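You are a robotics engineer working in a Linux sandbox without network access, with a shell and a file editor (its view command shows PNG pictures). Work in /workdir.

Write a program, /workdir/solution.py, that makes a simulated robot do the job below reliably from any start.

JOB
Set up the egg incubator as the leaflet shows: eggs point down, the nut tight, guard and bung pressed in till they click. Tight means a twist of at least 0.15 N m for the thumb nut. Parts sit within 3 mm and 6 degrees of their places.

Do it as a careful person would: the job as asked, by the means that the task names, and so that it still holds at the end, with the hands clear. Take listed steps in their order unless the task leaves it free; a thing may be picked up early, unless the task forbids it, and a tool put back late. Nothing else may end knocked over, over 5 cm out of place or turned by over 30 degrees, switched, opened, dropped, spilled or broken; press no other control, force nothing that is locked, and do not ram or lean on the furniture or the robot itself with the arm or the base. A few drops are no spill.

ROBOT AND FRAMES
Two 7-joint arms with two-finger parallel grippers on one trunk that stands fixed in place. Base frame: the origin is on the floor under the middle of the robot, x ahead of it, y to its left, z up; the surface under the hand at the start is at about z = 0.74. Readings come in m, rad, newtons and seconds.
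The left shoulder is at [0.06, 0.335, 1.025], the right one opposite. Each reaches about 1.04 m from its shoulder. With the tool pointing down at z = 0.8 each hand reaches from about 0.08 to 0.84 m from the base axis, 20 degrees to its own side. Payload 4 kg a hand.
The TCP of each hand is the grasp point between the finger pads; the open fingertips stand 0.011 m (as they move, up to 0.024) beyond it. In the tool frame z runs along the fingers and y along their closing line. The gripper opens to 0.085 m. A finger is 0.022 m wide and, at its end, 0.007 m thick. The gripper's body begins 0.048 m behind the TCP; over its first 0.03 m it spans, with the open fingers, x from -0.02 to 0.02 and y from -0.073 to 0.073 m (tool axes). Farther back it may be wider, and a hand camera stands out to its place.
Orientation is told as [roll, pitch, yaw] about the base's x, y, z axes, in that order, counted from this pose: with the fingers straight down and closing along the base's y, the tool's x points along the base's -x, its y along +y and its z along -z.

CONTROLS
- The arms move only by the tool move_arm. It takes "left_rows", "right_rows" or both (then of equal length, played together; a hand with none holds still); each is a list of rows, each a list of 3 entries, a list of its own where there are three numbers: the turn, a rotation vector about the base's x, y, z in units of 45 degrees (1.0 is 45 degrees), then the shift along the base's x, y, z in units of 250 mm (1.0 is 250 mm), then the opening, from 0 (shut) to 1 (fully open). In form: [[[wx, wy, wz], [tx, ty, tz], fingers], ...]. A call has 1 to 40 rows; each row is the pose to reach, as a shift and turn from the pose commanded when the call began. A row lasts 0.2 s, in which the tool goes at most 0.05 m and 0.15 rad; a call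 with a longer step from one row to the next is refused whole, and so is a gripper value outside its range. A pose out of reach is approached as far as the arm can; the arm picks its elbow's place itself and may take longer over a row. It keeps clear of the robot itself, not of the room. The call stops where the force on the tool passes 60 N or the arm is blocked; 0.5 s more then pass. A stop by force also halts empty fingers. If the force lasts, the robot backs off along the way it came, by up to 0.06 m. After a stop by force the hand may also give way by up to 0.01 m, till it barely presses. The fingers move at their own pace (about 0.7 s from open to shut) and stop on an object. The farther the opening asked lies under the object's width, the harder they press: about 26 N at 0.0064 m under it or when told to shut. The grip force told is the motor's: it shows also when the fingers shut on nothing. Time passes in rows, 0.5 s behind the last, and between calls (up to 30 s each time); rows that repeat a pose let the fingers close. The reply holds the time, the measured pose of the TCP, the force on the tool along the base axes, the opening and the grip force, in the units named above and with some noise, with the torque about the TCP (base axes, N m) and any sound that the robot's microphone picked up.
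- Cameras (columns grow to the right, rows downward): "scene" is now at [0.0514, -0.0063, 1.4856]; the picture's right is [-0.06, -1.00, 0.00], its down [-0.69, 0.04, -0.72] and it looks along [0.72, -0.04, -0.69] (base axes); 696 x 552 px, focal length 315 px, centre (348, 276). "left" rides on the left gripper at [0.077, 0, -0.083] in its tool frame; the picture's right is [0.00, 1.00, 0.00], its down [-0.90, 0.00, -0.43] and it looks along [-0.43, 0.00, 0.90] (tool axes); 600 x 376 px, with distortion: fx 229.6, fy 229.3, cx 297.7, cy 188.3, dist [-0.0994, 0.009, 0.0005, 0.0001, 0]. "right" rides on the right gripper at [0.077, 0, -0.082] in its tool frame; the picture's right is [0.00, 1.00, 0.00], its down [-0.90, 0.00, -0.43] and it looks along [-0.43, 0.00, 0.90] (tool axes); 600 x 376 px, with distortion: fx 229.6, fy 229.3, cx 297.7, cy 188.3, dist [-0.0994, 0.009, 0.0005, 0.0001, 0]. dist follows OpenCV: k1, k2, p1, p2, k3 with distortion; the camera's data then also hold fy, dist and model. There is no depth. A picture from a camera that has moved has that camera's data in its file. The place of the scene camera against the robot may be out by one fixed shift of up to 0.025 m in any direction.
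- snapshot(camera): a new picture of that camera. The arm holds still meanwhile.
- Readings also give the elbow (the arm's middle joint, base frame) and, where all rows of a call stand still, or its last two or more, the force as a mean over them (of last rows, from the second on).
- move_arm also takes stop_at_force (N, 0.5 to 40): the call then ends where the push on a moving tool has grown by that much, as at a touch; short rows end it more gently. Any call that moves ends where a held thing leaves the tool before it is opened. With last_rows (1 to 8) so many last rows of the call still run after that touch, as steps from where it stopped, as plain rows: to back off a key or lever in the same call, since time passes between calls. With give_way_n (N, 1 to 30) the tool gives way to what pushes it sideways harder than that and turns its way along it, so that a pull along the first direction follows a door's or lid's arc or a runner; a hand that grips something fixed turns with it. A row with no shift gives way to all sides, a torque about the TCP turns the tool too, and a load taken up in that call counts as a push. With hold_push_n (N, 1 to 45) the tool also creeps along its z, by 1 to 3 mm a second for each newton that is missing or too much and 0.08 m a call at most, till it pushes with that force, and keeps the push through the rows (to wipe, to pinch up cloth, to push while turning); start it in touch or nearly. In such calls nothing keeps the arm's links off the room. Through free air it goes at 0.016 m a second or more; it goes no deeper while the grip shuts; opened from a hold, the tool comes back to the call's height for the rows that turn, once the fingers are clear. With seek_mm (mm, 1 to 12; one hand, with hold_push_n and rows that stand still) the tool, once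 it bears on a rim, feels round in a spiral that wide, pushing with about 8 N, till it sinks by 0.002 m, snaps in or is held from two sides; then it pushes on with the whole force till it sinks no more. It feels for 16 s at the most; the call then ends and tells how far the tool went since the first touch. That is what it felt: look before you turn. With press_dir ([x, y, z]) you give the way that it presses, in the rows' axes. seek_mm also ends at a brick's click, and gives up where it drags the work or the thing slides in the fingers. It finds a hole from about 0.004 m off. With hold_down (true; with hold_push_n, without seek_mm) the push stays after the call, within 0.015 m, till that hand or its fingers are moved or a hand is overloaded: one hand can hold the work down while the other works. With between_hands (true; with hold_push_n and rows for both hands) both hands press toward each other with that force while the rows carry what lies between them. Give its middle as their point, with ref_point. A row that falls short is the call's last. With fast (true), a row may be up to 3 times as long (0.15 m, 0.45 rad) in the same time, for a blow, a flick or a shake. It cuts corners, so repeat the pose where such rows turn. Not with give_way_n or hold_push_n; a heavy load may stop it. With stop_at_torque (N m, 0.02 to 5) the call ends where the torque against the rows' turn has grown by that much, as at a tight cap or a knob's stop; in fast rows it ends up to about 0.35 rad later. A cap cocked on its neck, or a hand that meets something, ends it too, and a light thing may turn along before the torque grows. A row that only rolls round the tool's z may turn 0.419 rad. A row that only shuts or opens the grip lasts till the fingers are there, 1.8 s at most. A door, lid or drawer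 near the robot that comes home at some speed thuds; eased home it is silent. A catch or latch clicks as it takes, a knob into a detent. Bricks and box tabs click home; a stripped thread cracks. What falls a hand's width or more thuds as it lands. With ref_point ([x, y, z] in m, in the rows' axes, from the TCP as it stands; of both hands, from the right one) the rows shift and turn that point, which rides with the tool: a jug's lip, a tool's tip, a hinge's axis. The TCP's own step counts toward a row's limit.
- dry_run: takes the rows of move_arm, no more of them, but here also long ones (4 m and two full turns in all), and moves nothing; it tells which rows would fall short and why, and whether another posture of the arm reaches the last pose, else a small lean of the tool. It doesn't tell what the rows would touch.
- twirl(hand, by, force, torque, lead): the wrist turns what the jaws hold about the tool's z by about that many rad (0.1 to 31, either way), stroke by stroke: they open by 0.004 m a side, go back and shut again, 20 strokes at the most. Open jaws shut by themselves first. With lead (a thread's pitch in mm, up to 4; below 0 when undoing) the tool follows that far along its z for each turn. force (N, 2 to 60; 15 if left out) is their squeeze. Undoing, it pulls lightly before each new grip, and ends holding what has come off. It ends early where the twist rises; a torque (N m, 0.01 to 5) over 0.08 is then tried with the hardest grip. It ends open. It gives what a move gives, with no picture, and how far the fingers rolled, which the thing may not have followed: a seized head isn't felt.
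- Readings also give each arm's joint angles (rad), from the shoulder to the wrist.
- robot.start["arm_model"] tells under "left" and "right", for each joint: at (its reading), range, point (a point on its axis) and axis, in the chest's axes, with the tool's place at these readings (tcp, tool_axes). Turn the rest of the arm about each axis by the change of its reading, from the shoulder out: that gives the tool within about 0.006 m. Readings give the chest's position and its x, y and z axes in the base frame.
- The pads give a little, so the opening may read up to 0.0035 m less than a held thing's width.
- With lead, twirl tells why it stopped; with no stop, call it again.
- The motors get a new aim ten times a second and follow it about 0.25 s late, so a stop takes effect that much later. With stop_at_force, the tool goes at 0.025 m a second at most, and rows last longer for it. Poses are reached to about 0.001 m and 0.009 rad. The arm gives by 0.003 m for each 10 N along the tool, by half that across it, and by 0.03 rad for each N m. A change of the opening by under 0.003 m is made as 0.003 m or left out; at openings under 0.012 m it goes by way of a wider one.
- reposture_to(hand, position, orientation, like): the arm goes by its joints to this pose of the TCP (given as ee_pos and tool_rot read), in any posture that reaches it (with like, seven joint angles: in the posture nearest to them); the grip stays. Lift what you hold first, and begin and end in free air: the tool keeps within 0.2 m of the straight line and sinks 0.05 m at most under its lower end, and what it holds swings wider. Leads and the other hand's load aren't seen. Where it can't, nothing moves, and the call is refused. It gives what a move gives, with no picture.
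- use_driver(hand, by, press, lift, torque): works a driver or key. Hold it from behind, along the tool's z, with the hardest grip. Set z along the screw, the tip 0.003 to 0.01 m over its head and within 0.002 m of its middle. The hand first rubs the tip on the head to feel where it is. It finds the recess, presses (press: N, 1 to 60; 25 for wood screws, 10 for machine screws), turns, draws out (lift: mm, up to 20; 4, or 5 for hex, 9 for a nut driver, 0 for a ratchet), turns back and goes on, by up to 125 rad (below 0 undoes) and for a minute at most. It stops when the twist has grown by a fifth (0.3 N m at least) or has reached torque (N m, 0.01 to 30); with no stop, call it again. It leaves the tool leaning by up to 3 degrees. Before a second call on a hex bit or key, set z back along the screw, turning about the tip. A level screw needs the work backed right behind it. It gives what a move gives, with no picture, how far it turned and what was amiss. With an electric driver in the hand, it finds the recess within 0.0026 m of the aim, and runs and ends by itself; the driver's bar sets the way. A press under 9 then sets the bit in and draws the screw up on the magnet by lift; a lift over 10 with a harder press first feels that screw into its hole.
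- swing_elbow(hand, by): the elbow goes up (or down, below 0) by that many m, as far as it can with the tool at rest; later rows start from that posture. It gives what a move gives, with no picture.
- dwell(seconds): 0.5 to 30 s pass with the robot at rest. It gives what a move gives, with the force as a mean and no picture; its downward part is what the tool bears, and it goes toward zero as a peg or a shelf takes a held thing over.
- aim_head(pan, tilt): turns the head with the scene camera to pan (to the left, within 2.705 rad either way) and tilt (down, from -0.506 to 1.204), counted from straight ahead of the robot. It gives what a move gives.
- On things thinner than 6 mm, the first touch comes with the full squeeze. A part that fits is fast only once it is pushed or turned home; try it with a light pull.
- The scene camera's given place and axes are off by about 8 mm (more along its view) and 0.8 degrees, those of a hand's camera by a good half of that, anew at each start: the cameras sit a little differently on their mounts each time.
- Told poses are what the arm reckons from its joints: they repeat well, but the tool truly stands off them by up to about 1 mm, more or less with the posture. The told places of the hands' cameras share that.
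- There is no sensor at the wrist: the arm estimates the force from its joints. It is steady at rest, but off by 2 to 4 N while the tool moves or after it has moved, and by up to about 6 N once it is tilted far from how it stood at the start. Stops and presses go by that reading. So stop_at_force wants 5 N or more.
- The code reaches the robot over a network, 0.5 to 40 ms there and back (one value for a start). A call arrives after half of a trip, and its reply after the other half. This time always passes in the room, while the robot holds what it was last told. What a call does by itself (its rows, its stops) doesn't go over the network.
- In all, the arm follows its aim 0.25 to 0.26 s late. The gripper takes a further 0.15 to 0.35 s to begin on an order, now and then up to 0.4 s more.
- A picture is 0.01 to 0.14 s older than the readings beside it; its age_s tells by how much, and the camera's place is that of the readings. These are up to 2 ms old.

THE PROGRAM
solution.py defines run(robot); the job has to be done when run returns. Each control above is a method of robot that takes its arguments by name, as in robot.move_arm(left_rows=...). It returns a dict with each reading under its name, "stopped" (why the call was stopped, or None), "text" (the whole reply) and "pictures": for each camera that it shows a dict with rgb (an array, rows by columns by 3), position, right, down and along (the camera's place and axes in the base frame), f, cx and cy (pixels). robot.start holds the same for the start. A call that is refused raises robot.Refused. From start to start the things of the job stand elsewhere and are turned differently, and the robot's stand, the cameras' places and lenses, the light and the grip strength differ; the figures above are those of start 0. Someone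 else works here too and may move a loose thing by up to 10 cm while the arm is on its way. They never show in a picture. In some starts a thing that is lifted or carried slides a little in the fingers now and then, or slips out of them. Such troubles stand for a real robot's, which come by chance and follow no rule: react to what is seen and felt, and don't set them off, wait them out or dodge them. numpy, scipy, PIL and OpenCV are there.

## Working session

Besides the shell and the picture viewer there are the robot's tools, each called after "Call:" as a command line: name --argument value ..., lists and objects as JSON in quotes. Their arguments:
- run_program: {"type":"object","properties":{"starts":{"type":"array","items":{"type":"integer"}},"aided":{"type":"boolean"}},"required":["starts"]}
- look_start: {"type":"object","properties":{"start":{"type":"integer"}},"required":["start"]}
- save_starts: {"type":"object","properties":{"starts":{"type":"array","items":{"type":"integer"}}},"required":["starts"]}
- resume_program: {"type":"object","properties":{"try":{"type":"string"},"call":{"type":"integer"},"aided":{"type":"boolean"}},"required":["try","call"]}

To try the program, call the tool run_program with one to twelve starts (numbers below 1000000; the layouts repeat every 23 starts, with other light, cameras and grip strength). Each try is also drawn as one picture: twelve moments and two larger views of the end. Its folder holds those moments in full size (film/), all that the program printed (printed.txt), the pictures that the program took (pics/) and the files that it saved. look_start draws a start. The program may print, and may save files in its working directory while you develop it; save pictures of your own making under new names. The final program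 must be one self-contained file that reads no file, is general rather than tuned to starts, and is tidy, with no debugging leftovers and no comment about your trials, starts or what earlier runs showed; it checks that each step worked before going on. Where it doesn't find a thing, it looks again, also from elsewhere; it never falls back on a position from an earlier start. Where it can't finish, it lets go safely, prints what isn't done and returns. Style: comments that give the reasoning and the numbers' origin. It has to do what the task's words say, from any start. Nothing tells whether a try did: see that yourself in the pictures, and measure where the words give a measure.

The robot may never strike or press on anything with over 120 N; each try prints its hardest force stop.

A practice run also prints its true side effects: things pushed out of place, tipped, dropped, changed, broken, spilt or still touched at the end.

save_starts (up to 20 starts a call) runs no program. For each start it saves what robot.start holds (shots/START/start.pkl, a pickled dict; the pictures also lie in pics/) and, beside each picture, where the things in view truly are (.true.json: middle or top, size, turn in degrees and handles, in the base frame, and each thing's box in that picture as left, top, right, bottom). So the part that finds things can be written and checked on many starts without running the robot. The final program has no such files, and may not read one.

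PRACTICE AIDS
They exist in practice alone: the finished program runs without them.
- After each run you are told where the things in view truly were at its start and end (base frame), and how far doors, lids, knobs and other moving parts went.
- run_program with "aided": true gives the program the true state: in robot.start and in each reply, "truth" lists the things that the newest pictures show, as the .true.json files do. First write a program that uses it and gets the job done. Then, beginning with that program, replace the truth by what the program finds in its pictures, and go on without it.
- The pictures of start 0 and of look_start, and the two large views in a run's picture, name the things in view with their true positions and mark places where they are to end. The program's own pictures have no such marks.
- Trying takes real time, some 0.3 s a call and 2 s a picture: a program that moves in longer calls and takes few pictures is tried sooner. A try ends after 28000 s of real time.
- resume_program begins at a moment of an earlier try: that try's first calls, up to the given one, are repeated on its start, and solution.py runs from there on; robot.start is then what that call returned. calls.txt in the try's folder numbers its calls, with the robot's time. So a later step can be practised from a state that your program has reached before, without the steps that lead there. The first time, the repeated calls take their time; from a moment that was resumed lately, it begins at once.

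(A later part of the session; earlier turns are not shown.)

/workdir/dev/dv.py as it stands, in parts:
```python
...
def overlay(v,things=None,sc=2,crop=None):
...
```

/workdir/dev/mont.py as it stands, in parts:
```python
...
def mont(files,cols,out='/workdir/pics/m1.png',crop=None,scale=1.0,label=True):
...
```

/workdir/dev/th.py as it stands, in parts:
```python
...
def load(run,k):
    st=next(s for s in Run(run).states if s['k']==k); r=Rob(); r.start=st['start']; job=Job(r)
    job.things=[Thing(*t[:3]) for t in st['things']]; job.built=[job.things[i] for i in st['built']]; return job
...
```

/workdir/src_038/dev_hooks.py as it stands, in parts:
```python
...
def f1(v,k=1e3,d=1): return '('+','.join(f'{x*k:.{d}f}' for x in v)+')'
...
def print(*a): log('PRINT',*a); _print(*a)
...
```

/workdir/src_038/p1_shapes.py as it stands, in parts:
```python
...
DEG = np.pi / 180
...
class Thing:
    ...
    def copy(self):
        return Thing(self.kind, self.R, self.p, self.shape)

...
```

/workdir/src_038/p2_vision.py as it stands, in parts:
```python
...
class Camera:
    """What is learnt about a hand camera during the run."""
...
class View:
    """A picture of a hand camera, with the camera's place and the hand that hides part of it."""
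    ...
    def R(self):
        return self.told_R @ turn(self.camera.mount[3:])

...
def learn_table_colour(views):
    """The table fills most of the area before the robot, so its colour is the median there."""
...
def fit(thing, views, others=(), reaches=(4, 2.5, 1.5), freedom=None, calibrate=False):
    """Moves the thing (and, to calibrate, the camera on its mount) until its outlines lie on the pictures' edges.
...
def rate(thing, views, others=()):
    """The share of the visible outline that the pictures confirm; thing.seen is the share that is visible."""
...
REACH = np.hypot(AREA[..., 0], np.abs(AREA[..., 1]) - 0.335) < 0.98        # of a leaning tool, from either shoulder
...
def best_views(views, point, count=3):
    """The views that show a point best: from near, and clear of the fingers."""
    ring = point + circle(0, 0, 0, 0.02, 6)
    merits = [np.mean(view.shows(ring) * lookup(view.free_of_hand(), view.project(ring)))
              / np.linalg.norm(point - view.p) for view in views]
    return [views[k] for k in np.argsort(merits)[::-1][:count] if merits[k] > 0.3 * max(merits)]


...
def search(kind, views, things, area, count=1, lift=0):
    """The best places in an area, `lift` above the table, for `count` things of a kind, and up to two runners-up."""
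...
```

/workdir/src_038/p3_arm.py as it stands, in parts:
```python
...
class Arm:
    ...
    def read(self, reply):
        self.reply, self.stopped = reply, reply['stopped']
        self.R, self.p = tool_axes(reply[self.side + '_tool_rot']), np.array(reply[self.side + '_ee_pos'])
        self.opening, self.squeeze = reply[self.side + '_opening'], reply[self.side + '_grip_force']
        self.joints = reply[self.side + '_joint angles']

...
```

Call:
run_program --starts '[2301,2302,2303,2304,2305,2306]'

```text
start 2301: the program ran to its end; ended at 848 s after 392 calls; force stops 0; side effects: none; picture: runs/038_start2301/film.png
truly, at the start (base frame, m): incubator base middle [0.512, 0.098, 0.772], turned -3.0 degrees; water pot middle [0.339, 0.226, 0.758], turned -90.0 degrees; egg plate middle [0.392, -0.298, 0.757], turned -21.0 degrees; hatching egg middle [0.771, 0.066, 0.768], turned -138.0 degrees; hatching egg middle [0.709, -0.365, 0.768], turned 75.0 degrees; hatching egg middle [0.71, -0.082, 0.768], turned 156.0 degrees; hatching egg middle [0.792, -0.353, 0.768], turned 29.0 degrees; hatching egg middle [0.53, -0.036, 0.768], turned 109.0 degrees; hatching egg middle [0.479, -0.111, 0.768], turned 14.0 degrees; incubator cover middle [0.626, 0.46, 0.784], turned -34.0 degrees; thermometer middle [0.6, -0.056, 0.755], turned 127.0 degrees; pot guard middle [0.63, 0.251, 0.752], turned 136.0 degrees; thumb nut middle [0.7, 0.172, 0.751], turned -146.0 degrees; filler bung middle [0.47, 0.226, 0.75], turned 153.0 degrees; egg stand middle [0.71, -0.225, 0.755], turned -90.0 degrees
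truly, at the end (base frame, m): incubator base middle [0.512, 0.098, 0.772], turned -3.0 degrees; water pot middle [0.413, 0.102, 0.78], turned -78.0 degrees; egg plate middle [0.542, 0.097, 0.799], turned -2.0 degrees; hatching egg middle [0.481, 0.131, 0.798], turned -155.0 degrees; hatching egg middle [0.479, 0.068, 0.798], turned 28.0 degrees; hatching egg middle [0.603, 0.062, 0.798], turned 65.0 degrees; hatching egg middle [0.605, 0.126, 0.798], turned 87.0 degrees; hatching egg middle [0.541, 0.065, 0.798], turned -90.0 degrees; hatching egg middle [0.543, 0.129, 0.798], turned 87.0 degrees; incubator cover middle [0.512, 0.098, 0.826], turned -3.0 degrees; thermometer middle [0.607, 0.092, 0.839], turned -3.0 degrees; pot guard middle [0.413, 0.102, 0.804], turned 148.0 degrees; thumb nut middle [0.573, 0.095, 0.799], turned -127.0 degrees; filler bung middle [0.412, 0.103, 0.854], turned 74.0 degrees; thermometer block middle [0.64, -0.375, 0.755], turned -90.0 degrees
Setback: the plate is not where it was.
Setback: the thermometer slipped out of the fingers.
The incubator is set up.

start 2302: the program ran to its end; ended at 748 s after 349 calls; force stops 0; side effects: none; picture: runs/038_start2302/film.png
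truly, at the start (base frame, m): incubator base middle [0.499, -0.158, 0.772], turned -171.0 degrees; water pot middle [0.509, 0.068, 0.758], turned -112.0 degrees; egg plate middle [0.523, -0.35, 0.757], turned 177.0 degrees; hatching egg middle [0.72, -0.26, 0.768], turned -16.0 degrees; hatching egg middle [0.729, -0.575, 0.768], turned -152.0 degrees; hatching egg middle [0.747, -0.496, 0.768], turned -148.0 degrees; hatching egg middle [0.761, -0.149, 0.768], turned -37.0 degrees; hatching egg middle [0.681, -0.378, 0.78], turned -90.0 degrees; hatching egg middle [0.563, -0.538, 0.768], turned 126.0 degrees; incubator cover middle [0.787, 0.241, 0.784], turned -173.0 degrees; thermometer middle [0.844, -0.388, 0.755], turned 95.0 degrees; pot guard middle [0.693, 0.0, 0.752], turned -1.0 degrees; thumb nut middle [0.549, 0.138, 0.751], turned 21.0 degrees; filler bung middle [0.728, 0.062, 0.75], turned 171.0 degrees; egg stand middle [0.713, -0.378, 0.755], turned -90.0 degrees; thermometer block middle [0.64, -0.525, 0.755], turned -90.0 degrees
truly, at the end (base frame, m): incubator base middle [0.498, -0.158, 0.772], turned -171.0 degrees; water pot middle [0.597, -0.143, 0.78], turned -57.0 degrees; egg plate middle [0.469, -0.163, 0.799], turned -170.0 degrees; hatching egg middle [0.474, -0.195, 0.798], turned 10.0 degrees; hatching egg middle [0.525, -0.121, 0.798], turned -142.0 degrees; hatching egg middle [0.536, -0.184, 0.798], turned 102.0 degrees; hatching egg middle [0.413, -0.205, 0.798], turned 3.0 degrees; hatching egg middle [0.403, -0.142, 0.798], turned -5.0 degrees; hatching egg middle [0.464, -0.132, 0.798], turned -119.0 degrees; incubator cover middle [0.499, -0.158, 0.826], turned -171.0 degrees; thermometer middle [0.406, -0.173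, 0.839], turned -171.0 degrees; pot guard middle [0.597, -0.143, 0.804], turned -97.0 degrees; thumb nut middle [0.438, -0.168, 0.799], turned 37.0 degrees; filler bung middle [0.598, -0.143, 0.854], turned 134.0 degrees; thermometer block middle [0.64, -0.525, 0.755], turned -90.0 degrees; queen cage middle [0.52, 0.925, 0.772], turned -90.0 degrees
The incubator is set up.

start 2303: the program ran to its end; ended at 775 s after 359 calls; force stops 0; side effects: none; picture: runs/038_start2303/film.png
truly, at the start (base frame, m): incubator base middle [0.541, -0.104, 0.772], turned 3.0 degrees; water pot middle [0.698, 0.128, 0.758], turned 96.0 degrees; egg plate middle [0.525, -0.375, 0.757], turned -81.0 degrees; hatching egg middle [0.773, -0.325, 0.78], turned -93.0 degrees; hatching egg middle [0.829, -0.228, 0.768], turned -157.0 degrees; hatching egg middle [0.814, -0.464, 0.768], turned 164.0 degrees; hatching egg middle [0.788, -0.538, 0.768], turned 74.0 degrees; hatching egg middle [0.591, -0.537, 0.768], turned 175.0 degrees; hatching egg middle [0.757, -0.235, 0.768], turned 48.0 degrees; incubator cover middle [0.722, 0.295, 0.784], turned -155.0 degrees; thermometer middle [0.633, -0.607, 0.755], turned 22.0 degrees; pot guard middle [0.471, 0.05, 0.752], turned 36.0 degrees; thumb nut middle [0.556, 0.07, 0.751], turned 116.0 degrees; filler bung middle [0.699, 0.037, 0.75], turned -134.0 degrees
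truly, at the end (base frame, m): incubator base middle [0.541, -0.103, 0.772], turned 3.0 degrees; water pot middle [0.441, -0.109, 0.78], turned 173.0 degrees; egg plate middle [0.571, -0.101, 0.799], turned 3.0 degrees; hatching egg middle [0.635, -0.13, 0.798], turned -118.0 degrees; hatching egg middle [0.631, -0.066, 0.798], turned -124.0 degrees; hatching egg middle [0.511, -0.137, 0.798], turned -163.0 degrees; hatching egg middle [0.507, -0.073, 0.798], turned 63.0 degrees; hatching egg middle [0.573, -0.133, 0.798], turned 13.0 degrees; hatching egg middle [0.569, -0.069, 0.798], turned 6.0 degrees; incubator cover middle [0.541, -0.104, 0.826], turned 3.0 degrees; thermometer middle [0.637, -0.099, 0.839], turned 169.0 degrees; pot guard middle [0.441, -0.109, 0.804], turned 69.0 degrees; thumb nut middle [0.602, -0.1, 0.799], turned 170.0 degrees; filler bung middle [0.442, -0.109, 0.854], turned 168.0 degrees; thermometer block middle [0.69, -0.525, 0.755], turned -90.0 degrees; cage block middle [0.57, 0.925, 0.755], turned -90.0 degrees
Setback: the cover is not where it was.
The incubator is set up.

start 2304: the program ran to its end; ended at 815 s after 372 calls; force stops 0; side effects: none; picture: runs/038_start2304/film.png
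truly, at the start (base frame, m): incubator base middle [0.585, -0.054, 0.772], turned -91.0 degrees; water pot middle [0.418, 0.023, 0.758], turned -34.0 degrees; egg plate middle [0.561, -0.329, 0.757], turned -86.0 degrees; hatching egg middle [0.809, -0.315, 0.768], turned 69.0 degrees; hatching egg middle [0.439, -0.203, 0.768], turned -23.0 degrees; hatching egg middle [0.743, -0.119, 0.768], turned -31.0 degrees; hatching egg middle [0.67, -0.544, 0.768], turned -38.0 degrees; hatching egg middle [0.545, -0.483, 0.768], turned 66.0 degrees; hatching egg middle [0.793, -0.466, 0.768], turned 22.0 degrees; incubator cover middle [0.519, 0.331, 0.784], turned 102.0 degrees; thermometer middle [0.505, -0.564, 0.755], turned 100.0 degrees; pot guard middle [0.379, -0.063, 0.752], turned -51.0 degrees; thumb nut middle [0.454, -0.08, 0.751], turned -174.0 degrees; filler bung middle [0.761, 0.109, 0.75], turned 172.0 degrees; thermometer block middle [0.64, -0.475, 0.755], turned -90.0 degrees; egg stand middle [0.71, -0.325, 0.755], turned -90.0 degrees
truly, at the end (base frame, m): incubator base middle [0.585, -0.054, 0.772], turned -91.0 degrees; water pot middle [0.587, 0.047, 0.78], turned 86.0 degrees; egg plate middle [0.586, -0.084, 0.799], turned -91.0 degrees; hatching egg middle [0.618, -0.022, 0.798], turned 159.0 degrees; hatching egg middle [0.554, -0.021, 0.798], turned 37.0 degrees; hatching egg middle [0.553, -0.145, 0.798], turned 13.0 degrees; hatching egg middle [0.618, -0.084, 0.798], turned 67.0 degrees; hatching egg middle [0.554, -0.083, 0.798], turned 171.0 degrees; hatching egg middle [0.617, -0.146, 0.798], turned -174.0 degrees; incubator cover middle [0.585, -0.053, 0.826], turned -90.0 degrees; thermometer middle [0.584, -0.149, 0.839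], turned -164.0 degrees; pot guard middle [0.587, 0.047, 0.804], turned 114.0 degrees; thumb nut middle [0.584, -0.115, 0.799], turned 107.0 degrees; filler bung middle [0.586, 0.047, 0.854], turned 81.0 degrees; thermometer block middle [0.64, -0.475, 0.755], turned -90.0 degrees; queen cage middle [0.52, 0.975, 0.772], turned -90.0 degrees
The incubator is set up.

start 2305: the program ran to its end; ended at 847 s after 382 calls; force stops 0; side effects: none; picture: runs/038_start2305/film.png
truly, at the start (base frame, m): incubator base middle [0.585, 0.05, 0.772], turned -90.0 degrees; water pot middle [0.397, 0.227, 0.758], turned 77.0 degrees; egg plate middle [0.419, -0.299, 0.757], turned -82.0 degrees; hatching egg middle [0.789, -0.335, 0.768], turned -101.0 degrees; hatching egg middle [0.745, -0.232, 0.78], turned -91.0 degrees; hatching egg middle [0.632, -0.273, 0.768], turned -76.0 degrees; hatching egg middle [0.731, -0.059, 0.768], turned 45.0 degrees; hatching egg middle [0.436, -0.108, 0.768], turned -145.0 degrees; hatching egg middle [0.63, -0.135, 0.768], turned 159.0 degrees; incubator cover middle [0.565, 0.45, 0.784], turned 34.0 degrees; thermometer middle [0.828, -0.264, 0.755], turned -77.0 degrees; pot guard middle [0.61, 0.259, 0.752], turned -176.0 degrees; thumb nut middle [0.459, 0.128, 0.751], turned -121.0 degrees; filler bung middle [0.773, 0.169, 0.75], turned -161.0 degrees; egg stand middle [0.713, -0.232, 0.755], turned -91.0 degrees
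truly, at the end (base frame, m): incubator base middle [0.585, 0.05, 0.772], turned -90.0 degrees; water pot middle [0.585, 0.15, 0.78], turned -13.0 degrees; egg plate middle [0.585, 0.02, 0.799], turned -91.0 degrees; hatching egg middle [0.553, -0.042, 0.798], turned -26.0 degrees; hatching egg middle [0.618, 0.082, 0.798], turned -20.0 degrees; hatching egg middle [0.617, 0.02, 0.798], turned -62.0 degrees; hatching egg middle [0.554, 0.082, 0.798], turned 178.0 degrees; hatching egg middle [0.553, 0.02, 0.798], turned -127.0 degrees; hatching egg middle [0.617, -0.042, 0.798], turned -36.0 degrees; incubator cover middle [0.585, 0.05, 0.826], turned -90.0 degrees; thermometer middle [0.586, -0.045, 0.839], turned -165.0 degrees; pot guard middle [0.585, 0.15, 0.804], turned -177.0 degrees; thumb nut middle [0.585, -0.011, 0.799], turned 117.0 degrees; filler bung middle [0.585, 0.15, 0.854], turned 110.0 degrees; thermometer block middle [0.64, -0.375, 0.755], turned -90.0 degrees
Setback: the egg slipped out of the fingers.
The incubator is set up.

start 2306: the program ran to its end; ended at 80 s after 51 calls; force stops 0; side effects: none; picture: runs/038_start2306/film.png
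truly, at the start (base frame, m): incubator base middle [0.54, 0.008, 0.772], turned -89.0 degrees; water pot middle [0.354, 0.115, 0.758], turned 156.0 degrees; egg plate middle [0.387, -0.279, 0.757], turned 171.0 degrees; hatching egg middle [0.752, 0.021, 0.768], turned 51.0 degrees; hatching egg middle [0.546, -0.443, 0.768], turned 19.0 degrees; hatching egg middle [0.641, -0.486, 0.768], turned 94.0 degrees; hatching egg middle [0.727, -0.152, 0.768], turned 85.0 degrees; hatching egg middle [0.82, -0.351, 0.768], turned 131.0 degrees; hatching egg middle [0.731, -0.056, 0.768], turned 123.0 degrees; incubator cover middle [0.532, 0.401, 0.784], turned -57.0 degrees; thermometer middle [0.599, -0.292, 0.755], turned -168.0 degrees; pot guard middle [0.683, 0.15, 0.752], turned -101.0 degrees; thumb nut middle [0.669, 0.212, 0.751], turned 170.0 degrees; filler bung middle [0.726, 0.247, 0.75], turned -42.0 degrees; egg stand middle [0.71, -0.275, 0.755], turned -90.0 degrees; thermometer block middle [0.64, -0.425, 0.755], turned -90.0 degrees
truly, at the end (base frame, m): incubator base middle [0.54, 0.008, 0.772], turned -89.0 degrees; water pot middle [0.354, 0.115, 0.758], turned 156.0 degrees; egg plate middle [0.387, -0.279, 0.757], turned 171.0 degrees; hatching egg middle [0.752, 0.021, 0.768], turned 51.0 degrees; hatching egg middle [0.546, -0.443, 0.768], turned 19.0 degrees; hatching egg middle [0.641, -0.486, 0.768], turned 94.0 degrees; hatching egg middle [0.727, -0.152, 0.768], turned 85.0 degrees; hatching egg middle [0.82, -0.351, 0.768], turned 131.0 degrees; hatching egg middle [0.731, -0.056, 0.768], turned 123.0 degrees; incubator cover middle [0.532, 0.401, 0.784], turned -57.0 degrees; thermometer middle [0.599, -0.292, 0.755], turned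 -168.0 degrees; pot guard middle [0.683, 0.15, 0.752], turned -101.0 degrees; thumb nut middle [0.669, 0.212, 0.751], turned 170.0 degrees; filler bung middle [0.726, 0.247, 0.75], turned -42.0 degrees; thermometer block middle [0.64, -0.425, 0.755], turned -90.0 degrees
Stopped: the base is nowhere to be seen. Not done: finding the parts, the pot, the guard, the egg plate, the thumb nut, egg 1, egg 2, egg 3, egg 4, egg 5, egg 6, the cover, the bung, the thermometer.
```

```bash
cd /workdir && ls runs/038_start2306 runs/038_start2306/pics; cut -c1-150 runs/038_start2306/calls.txt | head -60; sed -n 1,40p dev/mont.py; ls dev
```

```text
runs/038_start2306:
calls.txt
film
film.png
pics
printed.txt
solution.py

runs/038_start2306/pics:
000_left.json
000_left.png
000_right.json
000_right.png
000_scene.json
000_scene.png
005_right.json
005_right.png
007_right.json
007_right.png
010_right.json
010_right.png
012_right.json
012_right.png
014_right.json
014_right.png
017_right.json
017_right.png
019_right.json
019_right.png
022_right.json
022_right.png
024_right.json
024_right.png
027_right.json
027_right.png
029_right.json
029_right.png
031_right.json
031_right.png
034_right.json
034_right.png
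036_right.json
036_right.png
039_right.json
039_right.png
041_right.json
041_right.png
044_right.json
044_right.png
046_right.json
046_right.png
048_right.json
048_right.png
051_right.json
051_right.png
053_right.json
053_right.png
056_right.json
056_right.png
058_right.json
058_right.png
061_right.json
061_right.png
1 4.8 s move_arm
2 7.3 s move_arm
3 9.7 s move_arm
4 9.7 s snapshot
5 11.6 s move_arm
6 11.7 s snapshot
7 13.6 s move_arm
8 13.7 s snapshot
9 15.6 s move_arm
10 15.7 s snapshot
11 17.6 s move_arm
12 17.7 s snapshot
13 20.5 s move_arm
14 20.5 s snapshot
15 23.9 s move_arm
16 23.9 s snapshot
17 27.3 s move_arm
18 27.4 s snapshot
19 32.1 s move_arm
20 32.1 s snapshot
21 34.1 s move_arm
22 34.1 s snapshot
23 36.2 s move_arm
24 36.3 s snapshot
25 38.2 s move_arm
26 38.3 s snapshot
27 40.2 s move_arm
28 40.3 s snapshot
29 43.2 s move_arm
30 43.3 s snapshot
31 46.6 s move_arm
32 46.7 s snapshot
33 50.1 s move_arm
34 50.1 s snapshot
35 54.8 s move_arm
36 54.8 s snapshot
37 56.8 s move_arm
38 56.8 s snapshot
39 58.9 s move_arm
40 59.0 s snapshot
41 60.9 s move_arm
42 61.0 s snapshot
43 62.9 s move_arm
44 63.0 s snapshot
45 67.6 s move_arm
46 67.6 s snapshot
47 71.0 s move_arm
48 71.0 s snapshot
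49 74.4 s move_arm
50 74.5 s snapshot
51 80.1 s move_arm
import sys,cv2,numpy as np
def mont(files,cols,out='/workdir/pics/m1.png',crop=None,scale=1.0,label=True):
    ims=[]
    for f in files:
        im=cv2.imread(f) if isinstance(f,str) else f
        if crop: im=im[crop[1]:crop[3],crop[0]:crop[2]]
        im=cv2.resize(im,None,fx=scale,fy=scale,interpolation=cv2.INTER_CUBIC if scale>1 else cv2.INTER_AREA)
        if label and isinstance(f,str): cv2.putText(im,f.split('/')[-1][:-4],(3,14),0,0.5,(255,255,0),1)
        ims.append(im)
    H=max(i.shape[0] for i in ims);W=max(i.shape[1] for i in ims)
    ims=[cv2.copyMakeBorder(i,0,H-i.shape[0],0,W-i.shape[1],0) for i in ims]
    while len(ims)%cols: ims.append(ims[0]*0)
    cv2.imwrite(out,np.vstack([np.hstack(ims[i:i+cols]) for i in range(0,len(ims),cols)]))
if __name__=='__main__':
    mont(sys.argv[4:],int(sys.argv[1]),scale=float(sys.argv[2]),crop=None if sys.argv[3]=='-' else [int(x) for x in sys.argv[3].split(',')])
at.py
basebench.py
calbench.py
check.py
col.py
dims.py
dv.py
ed.py
eggflip.py
eggm.py
eggt.py
eggv.py
eng0.py
falsep.py
fault.sh
hold.py
joints.py
lean.py
lg.sh
lib0.py
m1.py
m2.py
m3.py
m4.py
margins.py
meas.py
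mem.py
mont.py
nutc.py
par.pkl
par2.pkl
ph.py
press.py
prof.py
rectbench.py
refits.py
resume.py
rolls.py
slipbench.py
stats.py
sum.sh
surv.py
t19.py
t3.py
t38.py
t4.py
tabm.py
th.py
tp.py
tp2.py
tv.py
v2.py
zoom.py
```

View /workdir/runs/038_start2306/film.png

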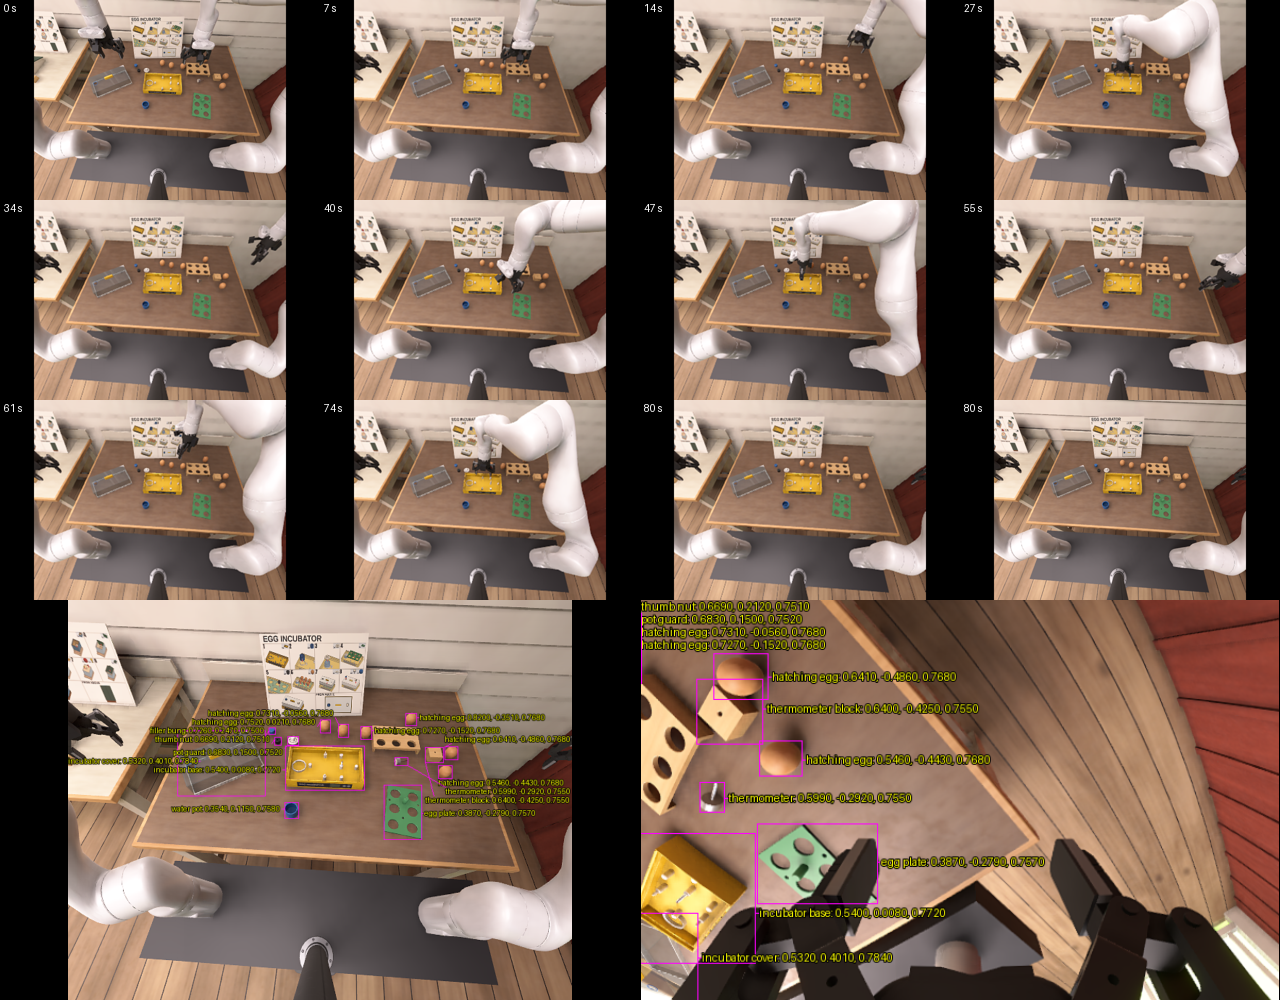

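```bash
cd /workdir && cat runs/038_start2306/pics/017_right.json; echo; cat dev/calbench.py; cat dev/dv.py; python3 dev/mont.py 2 1 - runs/038_start2306/pics/0{14,17,19,22}_right.png
```

```text
{"position": [0.4628, 0.0199, 0.9518], "right": [0.0739, 0.9972, -0.0043], "down": [0.9012, -0.0649, 0.4286], "along": [0.4272, -0.0356, -0.9034], "f": 229.6, "cx": 297.7, "cy": 188.3, "fy": 229.3, "dist": [-0.0994, 0.009, 0.0005, 0.0001, 0], "model": "radial", "age_s": 0.099}
import sys; A=sys.argv[1:]; sys.argv=['x']
exec(open('/workdir/dev/dv.py').read().split("if __name__")[0])
cv2.setNumThreads(1)
def one(d):
    name=d.split('/')[3]; out=[]
    try: r=Run(name)
    except Exception: return out
    if not r.states or r.states[0]['k']!=0: return out
    if name=='032_start124': T=resting('base',(0.675,-0.109),-169*DEG)
    elif len(r.states)>1: T=und(r.states[1]['things'][0])
    else: return out
    for side in('right','left'):
        ns=[n for n in sorted(r.meta) if r.meta[n]['side']==side]; k=len(SURVEY[side])
        views=[r(n) for n in ns[:k]]; close=[r(n) for n in ns[k:k+3]]; cam=views[0].camera; m0=cam.mount; cam.mount=np.zeros(6); cam.calibrated=False
        learn_table_colour(views); res={}
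        rough=search('base',views,[],REACH)[0]; near=search('base',close,[],REACH)[0]; flip=near.copy(); flip.shift(np.zeros(3),UP*np.pi)
        for nm,b in(('rough',rough),('near',near),('flip',flip)):
            cam.mount=np.zeros(6); s0=b.score
            s=fit(b,close+best_views(views,b.middle,2),reaches=(14,10,6,4,2.5,1.5),calibrate=True)
            res[nm]=(s0,s,np.linalg.norm(b.p-T.p)/MM,abs(wrap(b.yaw-T.yaw))/DEG,np.abs(cam.mount-m0)[:3].max()/MM)
        out.append((name,side,res))
    return out
if __name__=='__main__':
    from multiprocessing import Pool
    R=sum(Pool(2).map(one,sorted(glob.glob('/workdir/runs/0[123][0-9]_*/dev.pkl'))[-70:]),[])
    pickle.dump(R,open('/tmp/cb.pkl','wb')); print(len(R))
    for key in R[0][2]:
        x=np.array([r[2][key] for r in R]); print(key,'score',np.round(np.percentile(x[:,1],[0,5,50,95,100]),2))
    for name,side,res in R:
        if any(res[k][1]<.72 or res[k][2]>3 or res[k][3]>1 for k in('rough','near')): print(name,side,{k:np.round(v,2).tolist() for k,v in res.items()})
import sys,glob,pickle,time,json,os
sys.path.insert(0,'/workdir'); sys.path.insert(0,'/workdir/dev')
exec(''.join(open(f'/workdir/src/{n}.py').read() for n in('p1_shapes','p2_vision','p3_arm','p4_job')))
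from mont import mont
_h=open('/workdir/src/dev_hooks.py').read(); exec(_h[_h.index('_NAME='):_h.index('class Spy')])
def und(t):
    if t is None: return None
    x=Thing(*t[:3]); x.score=t[3]; return x
class Run:
    def __init__(s,name):
        s.d=glob.glob(f'/workdir/runs/{name}')[0]; d=pickle.load(open(s.d+'/dev.pkl','rb')); s.meta={m['n']:m for m in d['views']}; s.states=d['states']; s.cams={}; s.c={}
        s.files=sorted(glob.glob(s.d+'/pics/*.png'),key=lambda f:int(os.path.basename(f).split('_')[0]))
        s.files=[f for f in s.files if not os.path.basename(f).startswith('000')]
        s.file=dict(zip(sorted(s.meta),s.files[-len(s.meta):]))
    def __call__(s,n):
        if n in s.c: return s.c[n]
        m=s.meta[n]; f=s.file[n]; pic=json.load(open(f[:-3]+'json')); pic['rgb']=cv2.imread(f)[:,:,::-1].copy()
        if m['side'] not in s.cams: s.cams[m['side']]=Camera(); s.cams[m['side']].__dict__.update(m['cam'])
        v=View(pic,s.cams[m['side']],m['R'],m['p'],m['opening'],und(m['held'])); v.things=[und(t) for t in m['things']]; v.truth=m['truth']; v.n=n; v.tR,v.tp=m['R'],m['p']; s.c[n]=v
        return v
def overlay(v,things=None,sc=2,crop=None):
    things=(v.things+([v.held] if v.held else [])) if things is None else things
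    im=cv2.resize(v.rgb[:,:,::-1],None,fx=sc,fy=sc,interpolation=cv2.INTER_CUBIC)
    for t in things:
        if not t.shape.outlines: continue
        e=Edges(v,t,things)
        if not len(e.uv): continue
        o,w=e.measure(2); g=w*np.exp(-.5*(o/.9)**2)*e.colour_match()
        for p,k in zip((e.uv+.5)*sc-.5,g): cv2.circle(im,(int(p[0]*16),int(p[1]*16)),12 if sc<3 else 18,(0,255,0) if k>.5 else (255,0,255),-1,cv2.LINE_AA,4)
    if crop: im=im[int(crop[1]*sc):int(crop[3]*sc),int(crop[0]*sc):int(crop[2]*sc)]
    im=np.ascontiguousarray(im); cv2.putText(im,str(v.n),(3,14),0,0.5,(255,255,0),1)
    return im
if __name__=='__main__':
    # dv.py run cols scale crop n...
    r=Run(sys.argv[1]); crop=None if sys.argv[4]=='-' else [int(x) for x in sys.argv[4].split(',')]
    mont([overlay(r(int(n.rstrip('r'))),[] if n.endswith('r') else None,float(sys.argv[3]),crop) for n in sys.argv[5:]],int(sys.argv[2]))
```

View /workdir/pics/m1.png

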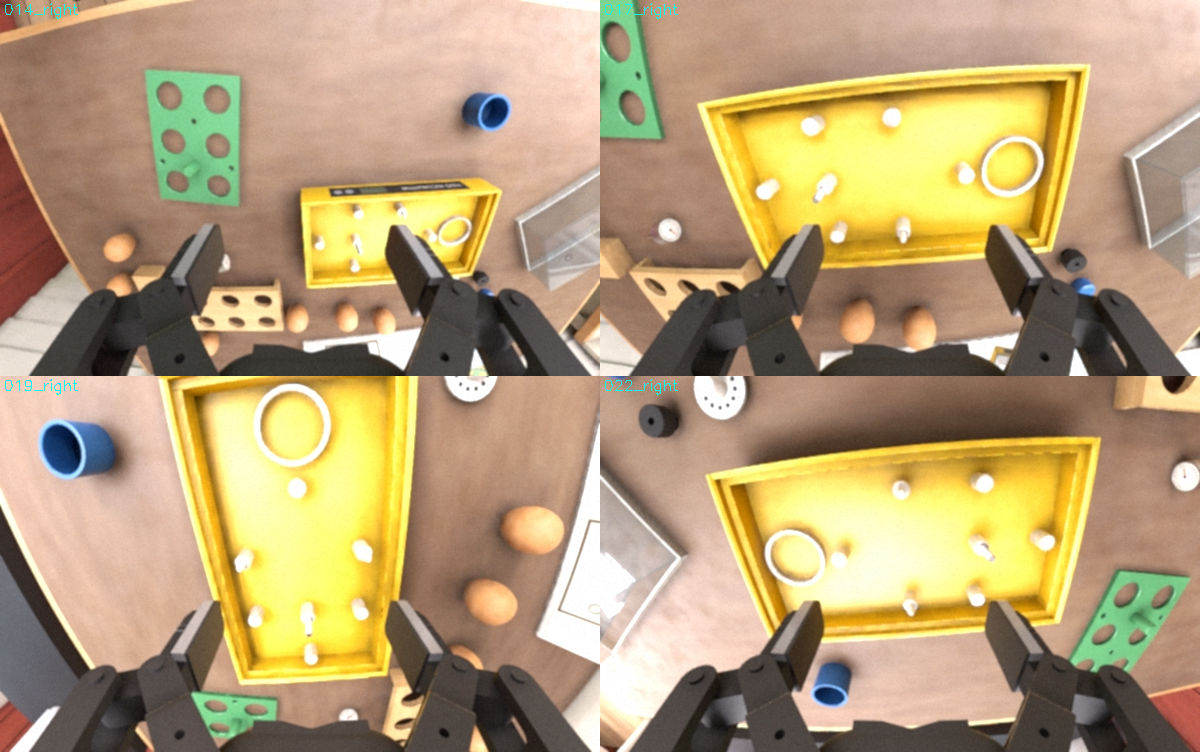

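```bash
cd /workdir && cat > dev/raw.py <<'E'
# views from a tidy run's pics (tool pose reckoned from the camera's)
import sys; _A=sys.argv; sys.argv=['x']
exec(open('/workdir/dev/dv.py').read().split("if __name__")[0]); sys.argv=_A
_a=np.arctan2(0.43,0.90); CR=np.array([[0,1,0],[-np.cos(_a),0,-np.sin(_a)],[-np.sin(_a),0,np.cos(_a)]]).T; CP=np.array([0.077,0,-0.082])
def rawviews(name,side,opening=0.085,count=None,cam=None):
    cam=cam or Camera(); out=[]
    fs=[f for f in sorted(glob.glob(f'/workdir/runs/{name}/pics/*_{side}.png'),key=lambda f:int(os.path.basename(f).split('_')[0])) if not os.path.basename(f).startswith('000')]
    for f in fs[:count]:
        pic=json.load(open(f[:-3]+'json')); pic['rgb']=cv2.imread(f)[:,:,::-1].copy()
        u,_,vt=np.linalg.svd(np.array([pic['right'],pic['down'],pic['along']]).T); R=u@vt@CR.T; p=np.array(pic['position'])-R@CP
        v=View(pic,cam,R,p,opening); v.n=os.path.basename(f)[:3]; v.things=[]; out.append(v)
    return out
E
cat > /tmp/a.py <<'E'
exec(open('/workdir/dev/raw.py').read())
V=rawviews('038_start2306','right'); cam=V[0].camera
for k in (0,8,16):
    views,close=V[k:k+5],V[k+5:k+8]; cam.mount=np.zeros(6)
    learn_table_colour(views); print('table',cam.table_colour,np.exp(cam.table_colour[2]))
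    rough=search('base',views,[],REACH)[0]; near=search('base',close,[],REACH)[0]
    for nm,b in(('near',near),('rough',rough)):
        cam.mount=np.zeros(6); s0=b.score; vs=close+best_views(views,b.middle,2)
        s=fit(b,vs,reaches=(14,10,6,4,2.5,1.5),calibrate=True)
        print(nm,round(s0,2),round(s,2),f1(b.p),round(b.yaw/DEG,1),f1(cam.mount),[round(rate(b.copy(),[v]),2) for v in vs])
    if k==0: mont([overlay(v,[b],1.0) for v in vs[:4]],2)
E
python3 /tmp/a.py
```

```text
table [ 0.22454283 -0.1658748   4.9250755 ] 137.69974
near 0.38 0.6 (541.0,8.5,740.0) -89.0 (-2.8,4.4,0.8,6.5,-3.6,-2.6) [np.float64(0.54), np.float64(0.62), np.float64(0.6), np.float64(0.63)]
rough 0.62 0.6 (541.0,8.5,740.0) -89.0 (-2.8,4.4,0.8,6.4,-3.6,-2.6) [np.float64(0.54), np.float64(0.62), np.float64(0.6), np.float64(0.63)]
table [ 0.2259546  -0.16491464  4.904023  ] 134.83115
near 0.37 0.64 (540.7,8.6,740.0) -88.9 (-3.2,4.3,0.9,6.1,-2.2,-2.5) [np.float64(0.58), np.float64(0.69), np.float64(0.6), np.float64(0.56), np.float64(0.78)]
rough 0.6 0.64 (540.7,8.6,740.0) -88.9 (-3.2,4.3,0.9,6.1,-2.2,-2.5) [np.float64(0.58), np.float64(0.69), np.float64(0.6), np.float64(0.56), np.float64(0.78)]
table [ 0.18669242 -0.12876815  5.0667553 ] 158.65869
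near 0.35 0.59 (540.8,8.6,740.0) -88.9 (-2.4,4.0,1.0,4.6,-4.9,-2.8) [np.float64(0.59), np.float64(0.66), np.float64(0.61), np.float64(0.54), np.float64(0.39)]
rough 0.44 0.59 (540.8,8.6,740.0) -88.9 (-2.4,4.0,1.0,4.6,-4.9,-2.8) [np.float64(0.59), np.float64(0.66), np.float64(0.61), np.float64(0.54), np.float64(0.39)]
```

View /workdir/pics/m1.png

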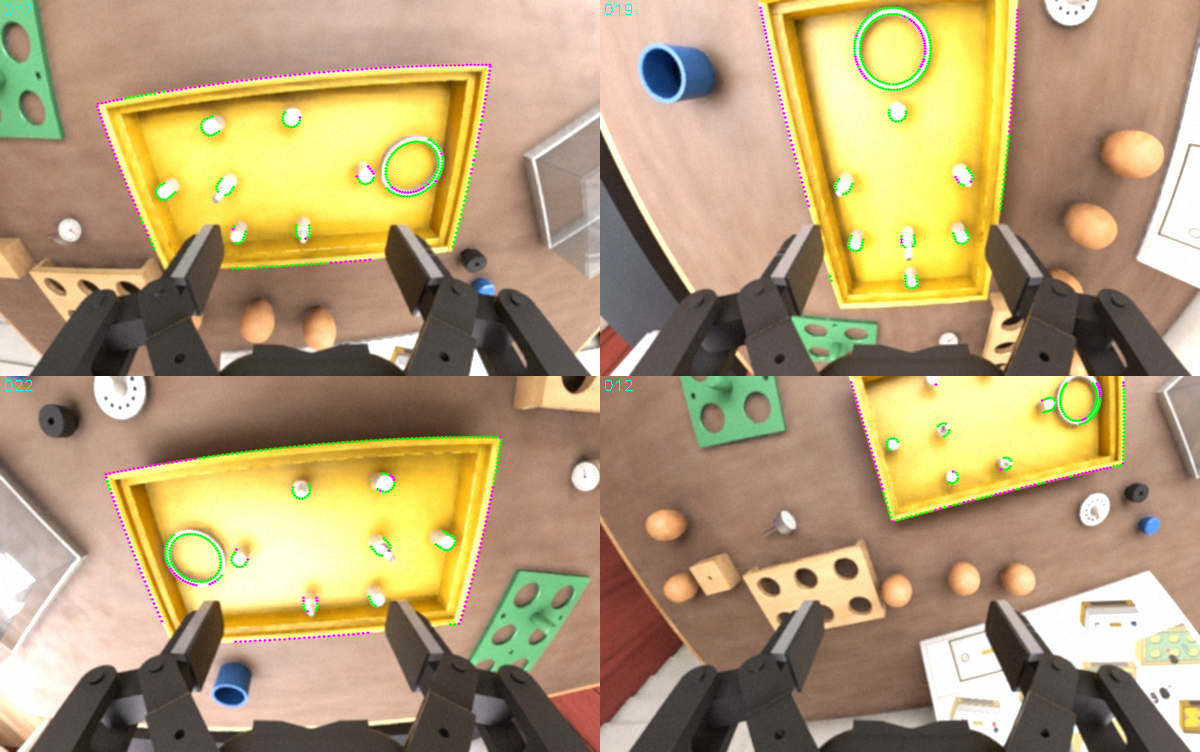

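```bash
cd /workdir && cat > /tmp/b.py <<'E'
import glob,pickle,numpy as np
rows={}
for f in sorted(glob.glob('/workdir/runs/0[123][0-9]_*/dev.pkl')):
    d=pickle.load(open(f,'rb')); s=int(f.split('start')[1].split('/')[0])
    for side in('right','left'):
        m=[v for v in d['views'] if v['side']==side and v['cam']['table_colour'] is not None]
        if m: rows[s,side]=m[-1]['cam']['table_colour']
X=np.array(list(rows.values())); print(len(X)); G=np.exp(X[:,2]); R=G*np.exp(X[:,0])
for n,x in(('a',X[:,0]),('b',X[:,1]),('G',G),('R',R)): print(n,np.round(np.percentile(x,[0,5,25,50,75,95,100]),2))
for k in np.argsort(-R)[:8]: print(list(rows)[k],np.round(X[k,:2],2),int(G[k]),int(R[k]))
print('2306 R',137.7*np.exp(.2245))
E
python3 /tmp/b.py; ls shots | wc -l; ls shots/0 shots/0/pics; python3 - <<'E'
import cv2,numpy as np
im=cv2.imread('/workdir/runs/038_start2306/pics/017_right.png')[:,:,::-1]
for n,(x,y) in dict(rim=(300,76),rim2=(118,150),floor=(300,180),table=(300,30),table2=(50,180),egg=(257,318),wood=(100,275),post=(213,125)).items(): print(n,im[y-1:y+2,x-1:x+2].reshape(-1,3).mean(0).round())
h=np.bincount(im[...,0].ravel(),minlength=256); print(h[225:])
E
```

```text
136
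a [0.02 0.19 0.22 0.25 0.27 0.3  0.32]
b [-0.31 -0.27 -0.23 -0.2  -0.18 -0.14 -0.07]
G [ 70.64  76.11  87.77  95.26 104.45 116.31 126.3 ]
R [ 91.08  99.04 112.29 122.06 134.06 147.52 159.48]
(18, 'right') [ 0.26 -0.2 ] 122 159
(124, 'left') [ 0.22 -0.19] 126 157
(138, 'right') [ 0.29 -0.24] 117 157
(126, 'right') [ 0.26 -0.16] 120 156
(17, 'right') [ 0.29 -0.21] 112 149
(139, 'right') [ 0.3  -0.24] 110 149
(129, 'right') [ 0.27 -0.28] 112 147
(140, 'right') [ 0.23 -0.18] 117 147
2306 R 172.3586371526225
40
shots/0:
pics
start.pkl

shots/0/pics:
000_left.json
000_left.png
000_left.true.json
000_right.json
000_right.png
000_right.true.json
000_scene.json
000_scene.png
000_scene.true.json
rim [255. 255. 155.]
rim2 [255. 255. 165.]
floor [254. 253. 124.]
table [210. 176. 160.]
table2 [176. 139. 114.]
egg [234. 166. 111.]
wood [247. 201. 140.]
post [253. 253. 254.]
[  881   865   847   832   892   897   946   986   923   845   805   759
   809   851   865   918   959   914   888   840   811   810   815   880
   998  1276  1903  3159  4813  6770 29075]
```

Call:
save_starts --starts '[500,501,502,503,504,505,506,507,508,509,510,511,512,513,514,515,516,517,518,519]'

```text
shots/500: start.pkl, pics/000_scene.true.json, pics/000_right.true.json, pics/000_left.true.json
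shots/501: start.pkl, pics/000_scene.true.json, pics/000_right.true.json, pics/000_left.true.json
shots/502: start.pkl, pics/000_scene.true.json, pics/000_right.true.json, pics/000_left.true.json
shots/503: start.pkl, pics/000_scene.true.json, pics/000_right.true.json, pics/000_left.true.json
shots/504: start.pkl, pics/000_scene.true.json, pics/000_right.true.json, pics/000_left.true.json
shots/505: start.pkl, pics/000_scene.true.json, pics/000_right.true.json, pics/000_left.true.json
shots/506: start.pkl, pics/000_scene.true.json, pics/000_right.true.json, pics/000_left.true.json
shots/507: start.pkl, pics/000_scene.true.json, pics/000_right.true.json, pics/000_left.true.json
shots/508: start.pkl, pics/000_scene.true.json, pics/000_right.true.json, pics/000_left.true.json
shots/509: start.pkl, pics/000_scene.true.json, pics/000_right.true.json, pics/000_left.true.json
shots/510: start.pkl, pics/000_scene.true.json, pics/000_right.true.json, pics/000_left.true.json
shots/511: start.pkl, pics/000_scene.true.json, pics/000_right.true.json, pics/000_left.true.json
shots/512: start.pkl, pics/000_scene.true.json, pics/000_right.true.json, pics/000_left.true.json
shots/513: start.pkl, pics/000_scene.true.json, pics/000_right.true.json, pics/000_left.true.json
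shots/514: start.pkl, pics/000_scene.true.json, pics/000_right.true.json, pics/000_left.true.json
shots/515: start.pkl, pics/000_scene.true.json, pics/000_right.true.json, pics/000_left.true.json
shots/516: start.pkl, pics/000_scene.true.json, pics/000_right.true.json, pics/000_left.true.json
shots/517: start.pkl, pics/000_scene.true.json, pics/000_right.true.json, pics/000_left.true.json
shots/518: start.pkl, pics/000_scene.true.json, pics/000_right.true.json, pics/000_left.true.json
shots/519: start.pkl, pics/000_scene.true.json, pics/000_right.true.json, pics/000_left.true.json
```

Call:
save_starts --starts '[2306,521,522,523,524,525,526,527,528,529,530,531,532,533,534,535,536,537,538,539]'

```text
shots/2306: start.pkl, pics/000_scene.true.json, pics/000_right.true.json, pics/000_left.true.json
shots/521: start.pkl, pics/000_scene.true.json, pics/000_right.true.json, pics/000_left.true.json
shots/522: start.pkl, pics/000_scene.true.json, pics/000_right.true.json, pics/000_left.true.json
shots/523: start.pkl, pics/000_scene.true.json, pics/000_right.true.json, pics/000_left.true.json
shots/524: start.pkl, pics/000_scene.true.json, pics/000_right.true.json, pics/000_left.true.json
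shots/525: start.pkl, pics/000_scene.true.json, pics/000_right.true.json, pics/000_left.true.json
shots/526: start.pkl, pics/000_scene.true.json, pics/000_right.true.json, pics/000_left.true.json
shots/527: start.pkl, pics/000_scene.true.json, pics/000_right.true.json, pics/000_left.true.json
shots/528: start.pkl, pics/000_scene.true.json, pics/000_right.true.json, pics/000_left.true.json
shots/529: start.pkl, pics/000_scene.true.json, pics/000_right.true.json, pics/000_left.true.json
shots/530: start.pkl, pics/000_scene.true.json, pics/000_right.true.json, pics/000_left.true.json
shots/531: start.pkl, pics/000_scene.true.json, pics/000_right.true.json, pics/000_left.true.json
shots/532: start.pkl, pics/000_scene.true.json, pics/000_right.true.json, pics/000_left.true.json
shots/533: start.pkl, pics/000_scene.true.json, pics/000_right.true.json, pics/000_left.true.json
shots/534: start.pkl, pics/000_scene.true.json, pics/000_right.true.json, pics/000_left.true.json
shots/535: start.pkl, pics/000_scene.true.json, pics/000_right.true.json, pics/000_left.true.json
shots/536: start.pkl, pics/000_scene.true.json, pics/000_right.true.json, pics/000_left.true.json
shots/537: start.pkl, pics/000_scene.true.json, pics/000_right.true.json, pics/000_left.true.json
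shots/538: start.pkl, pics/000_scene.true.json, pics/000_right.true.json, pics/000_left.true.json
shots/539: start.pkl, pics/000_scene.true.json, pics/000_right.true.json, pics/000_left.true.json
```

Call:
save_starts --starts '[540,541,542,543,544,545,546,547,548,549,550,551,552,553,554,555,556,557,558,559]'

```text
shots/540: start.pkl, pics/000_scene.true.json, pics/000_right.true.json, pics/000_left.true.json
shots/541: start.pkl, pics/000_scene.true.json, pics/000_right.true.json, pics/000_left.true.json
shots/542: start.pkl, pics/000_scene.true.json, pics/000_right.true.json, pics/000_left.true.json
shots/543: start.pkl, pics/000_scene.true.json, pics/000_right.true.json, pics/000_left.true.json
shots/544: start.pkl, pics/000_scene.true.json, pics/000_right.true.json, pics/000_left.true.json
shots/545: start.pkl, pics/000_scene.true.json, pics/000_right.true.json, pics/000_left.true.json
shots/546: start.pkl, pics/000_scene.true.json, pics/000_right.true.json, pics/000_left.true.json
shots/547: start.pkl, pics/000_scene.true.json, pics/000_right.true.json, pics/000_left.true.json
shots/548: start.pkl, pics/000_scene.true.json, pics/000_right.true.json, pics/000_left.true.json
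shots/549: start.pkl, pics/000_scene.true.json, pics/000_right.true.json, pics/000_left.true.json
shots/550: start.pkl, pics/000_scene.true.json, pics/000_right.true.json, pics/000_left.true.json
shots/551: start.pkl, pics/000_scene.true.json, pics/000_right.true.json, pics/000_left.true.json
shots/552: start.pkl, pics/000_scene.true.json, pics/000_right.true.json, pics/000_left.true.json
shots/553: start.pkl, pics/000_scene.true.json, pics/000_right.true.json, pics/000_left.true.json
shots/554: start.pkl, pics/000_scene.true.json, pics/000_right.true.json, pics/000_left.true.json
shots/555: start.pkl, pics/000_scene.true.json, pics/000_right.true.json, pics/000_left.true.json
shots/556: start.pkl, pics/000_scene.true.json, pics/000_right.true.json, pics/000_left.true.json
shots/557: start.pkl, pics/000_scene.true.json, pics/000_right.true.json, pics/000_left.true.json
shots/558: start.pkl, pics/000_scene.true.json, pics/000_right.true.json, pics/000_left.true.json
shots/559: start.pkl, pics/000_scene.true.json, pics/000_right.true.json, pics/000_left.true.json
```

Call:
save_starts --starts '[560,561,562,563,564,565,566,567,568,569,570,571,572,573,574,575,576,577,578,579]'

```text
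shots/560: start.pkl, pics/000_scene.true.json, pics/000_right.true.json, pics/000_left.true.json
shots/561: start.pkl, pics/000_scene.true.json, pics/000_right.true.json, pics/000_left.true.json
shots/562: start.pkl, pics/000_scene.true.json, pics/000_right.true.json, pics/000_left.true.json
shots/563: start.pkl, pics/000_scene.true.json, pics/000_right.true.json, pics/000_left.true.json
shots/564: start.pkl, pics/000_scene.true.json, pics/000_right.true.json, pics/000_left.true.json
shots/565: start.pkl, pics/000_scene.true.json, pics/000_right.true.json, pics/000_left.true.json
shots/566: start.pkl, pics/000_scene.true.json, pics/000_right.true.json, pics/000_left.true.json
shots/567: start.pkl, pics/000_scene.true.json, pics/000_right.true.json, pics/000_left.true.json
shots/568: start.pkl, pics/000_scene.true.json, pics/000_right.true.json, pics/000_left.true.json
shots/569: start.pkl, pics/000_scene.true.json, pics/000_right.true.json, pics/000_left.true.json
shots/570: start.pkl, pics/000_scene.true.json, pics/000_right.true.json, pics/000_left.true.json
shots/571: start.pkl, pics/000_scene.true.json, pics/000_right.true.json, pics/000_left.true.json
shots/572: start.pkl, pics/000_scene.true.json, pics/000_right.true.json, pics/000_left.true.json
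shots/573: start.pkl, pics/000_scene.true.json, pics/000_right.true.json, pics/000_left.true.json
shots/574: start.pkl, pics/000_scene.true.json, pics/000_right.true.json, pics/000_left.true.json
shots/575: start.pkl, pics/000_scene.true.json, pics/000_right.true.json, pics/000_left.true.json
shots/576: start.pkl, pics/000_scene.true.json, pics/000_right.true.json, pics/000_left.true.json
shots/577: start.pkl, pics/000_scene.true.json, pics/000_right.true.json, pics/000_left.true.json
shots/578: start.pkl, pics/000_scene.true.json, pics/000_right.true.json, pics/000_left.true.json
shots/579: start.pkl, pics/000_scene.true.json, pics/000_right.true.json, pics/000_left.true.json
```

Call:
save_starts --starts '[580,581,582,583,584,585,586,587,588,589,590,591,592,593,594,595,596,597,598,599]'

```text
shots/580: start.pkl, pics/000_scene.true.json, pics/000_right.true.json, pics/000_left.true.json
shots/581: start.pkl, pics/000_scene.true.json, pics/000_right.true.json, pics/000_left.true.json
shots/582: start.pkl, pics/000_scene.true.json, pics/000_right.true.json, pics/000_left.true.json
shots/583: start.pkl, pics/000_scene.true.json, pics/000_right.true.json, pics/000_left.true.json
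shots/584: start.pkl, pics/000_scene.true.json, pics/000_right.true.json, pics/000_left.true.json
shots/585: start.pkl, pics/000_scene.true.json, pics/000_right.true.json, pics/000_left.true.json
shots/586: start.pkl, pics/000_scene.true.json, pics/000_right.true.json, pics/000_left.true.json
shots/587: start.pkl, pics/000_scene.true.json, pics/000_right.true.json, pics/000_left.true.json
shots/588: start.pkl, pics/000_scene.true.json, pics/000_right.true.json, pics/000_left.true.json
shots/589: start.pkl, pics/000_scene.true.json, pics/000_right.true.json, pics/000_left.true.json
shots/590: start.pkl, pics/000_scene.true.json, pics/000_right.true.json, pics/000_left.true.json
shots/591: start.pkl, pics/000_scene.true.json, pics/000_right.true.json, pics/000_left.true.json
shots/592: start.pkl, pics/000_scene.true.json, pics/000_right.true.json, pics/000_left.true.json
shots/593: start.pkl, pics/000_scene.true.json, pics/000_right.true.json, pics/000_left.true.json
shots/594: start.pkl, pics/000_scene.true.json, pics/000_right.true.json, pics/000_left.true.json
shots/595: start.pkl, pics/000_scene.true.json, pics/000_right.true.json, pics/000_left.true.json
shots/596: start.pkl, pics/000_scene.true.json, pics/000_right.true.json, pics/000_left.true.json
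shots/597: start.pkl, pics/000_scene.true.json, pics/000_right.true.json, pics/000_left.true.json
shots/598: start.pkl, pics/000_scene.true.json, pics/000_right.true.json, pics/000_left.true.json
shots/599: start.pkl, pics/000_scene.true.json, pics/000_right.true.json, pics/000_left.true.json
```

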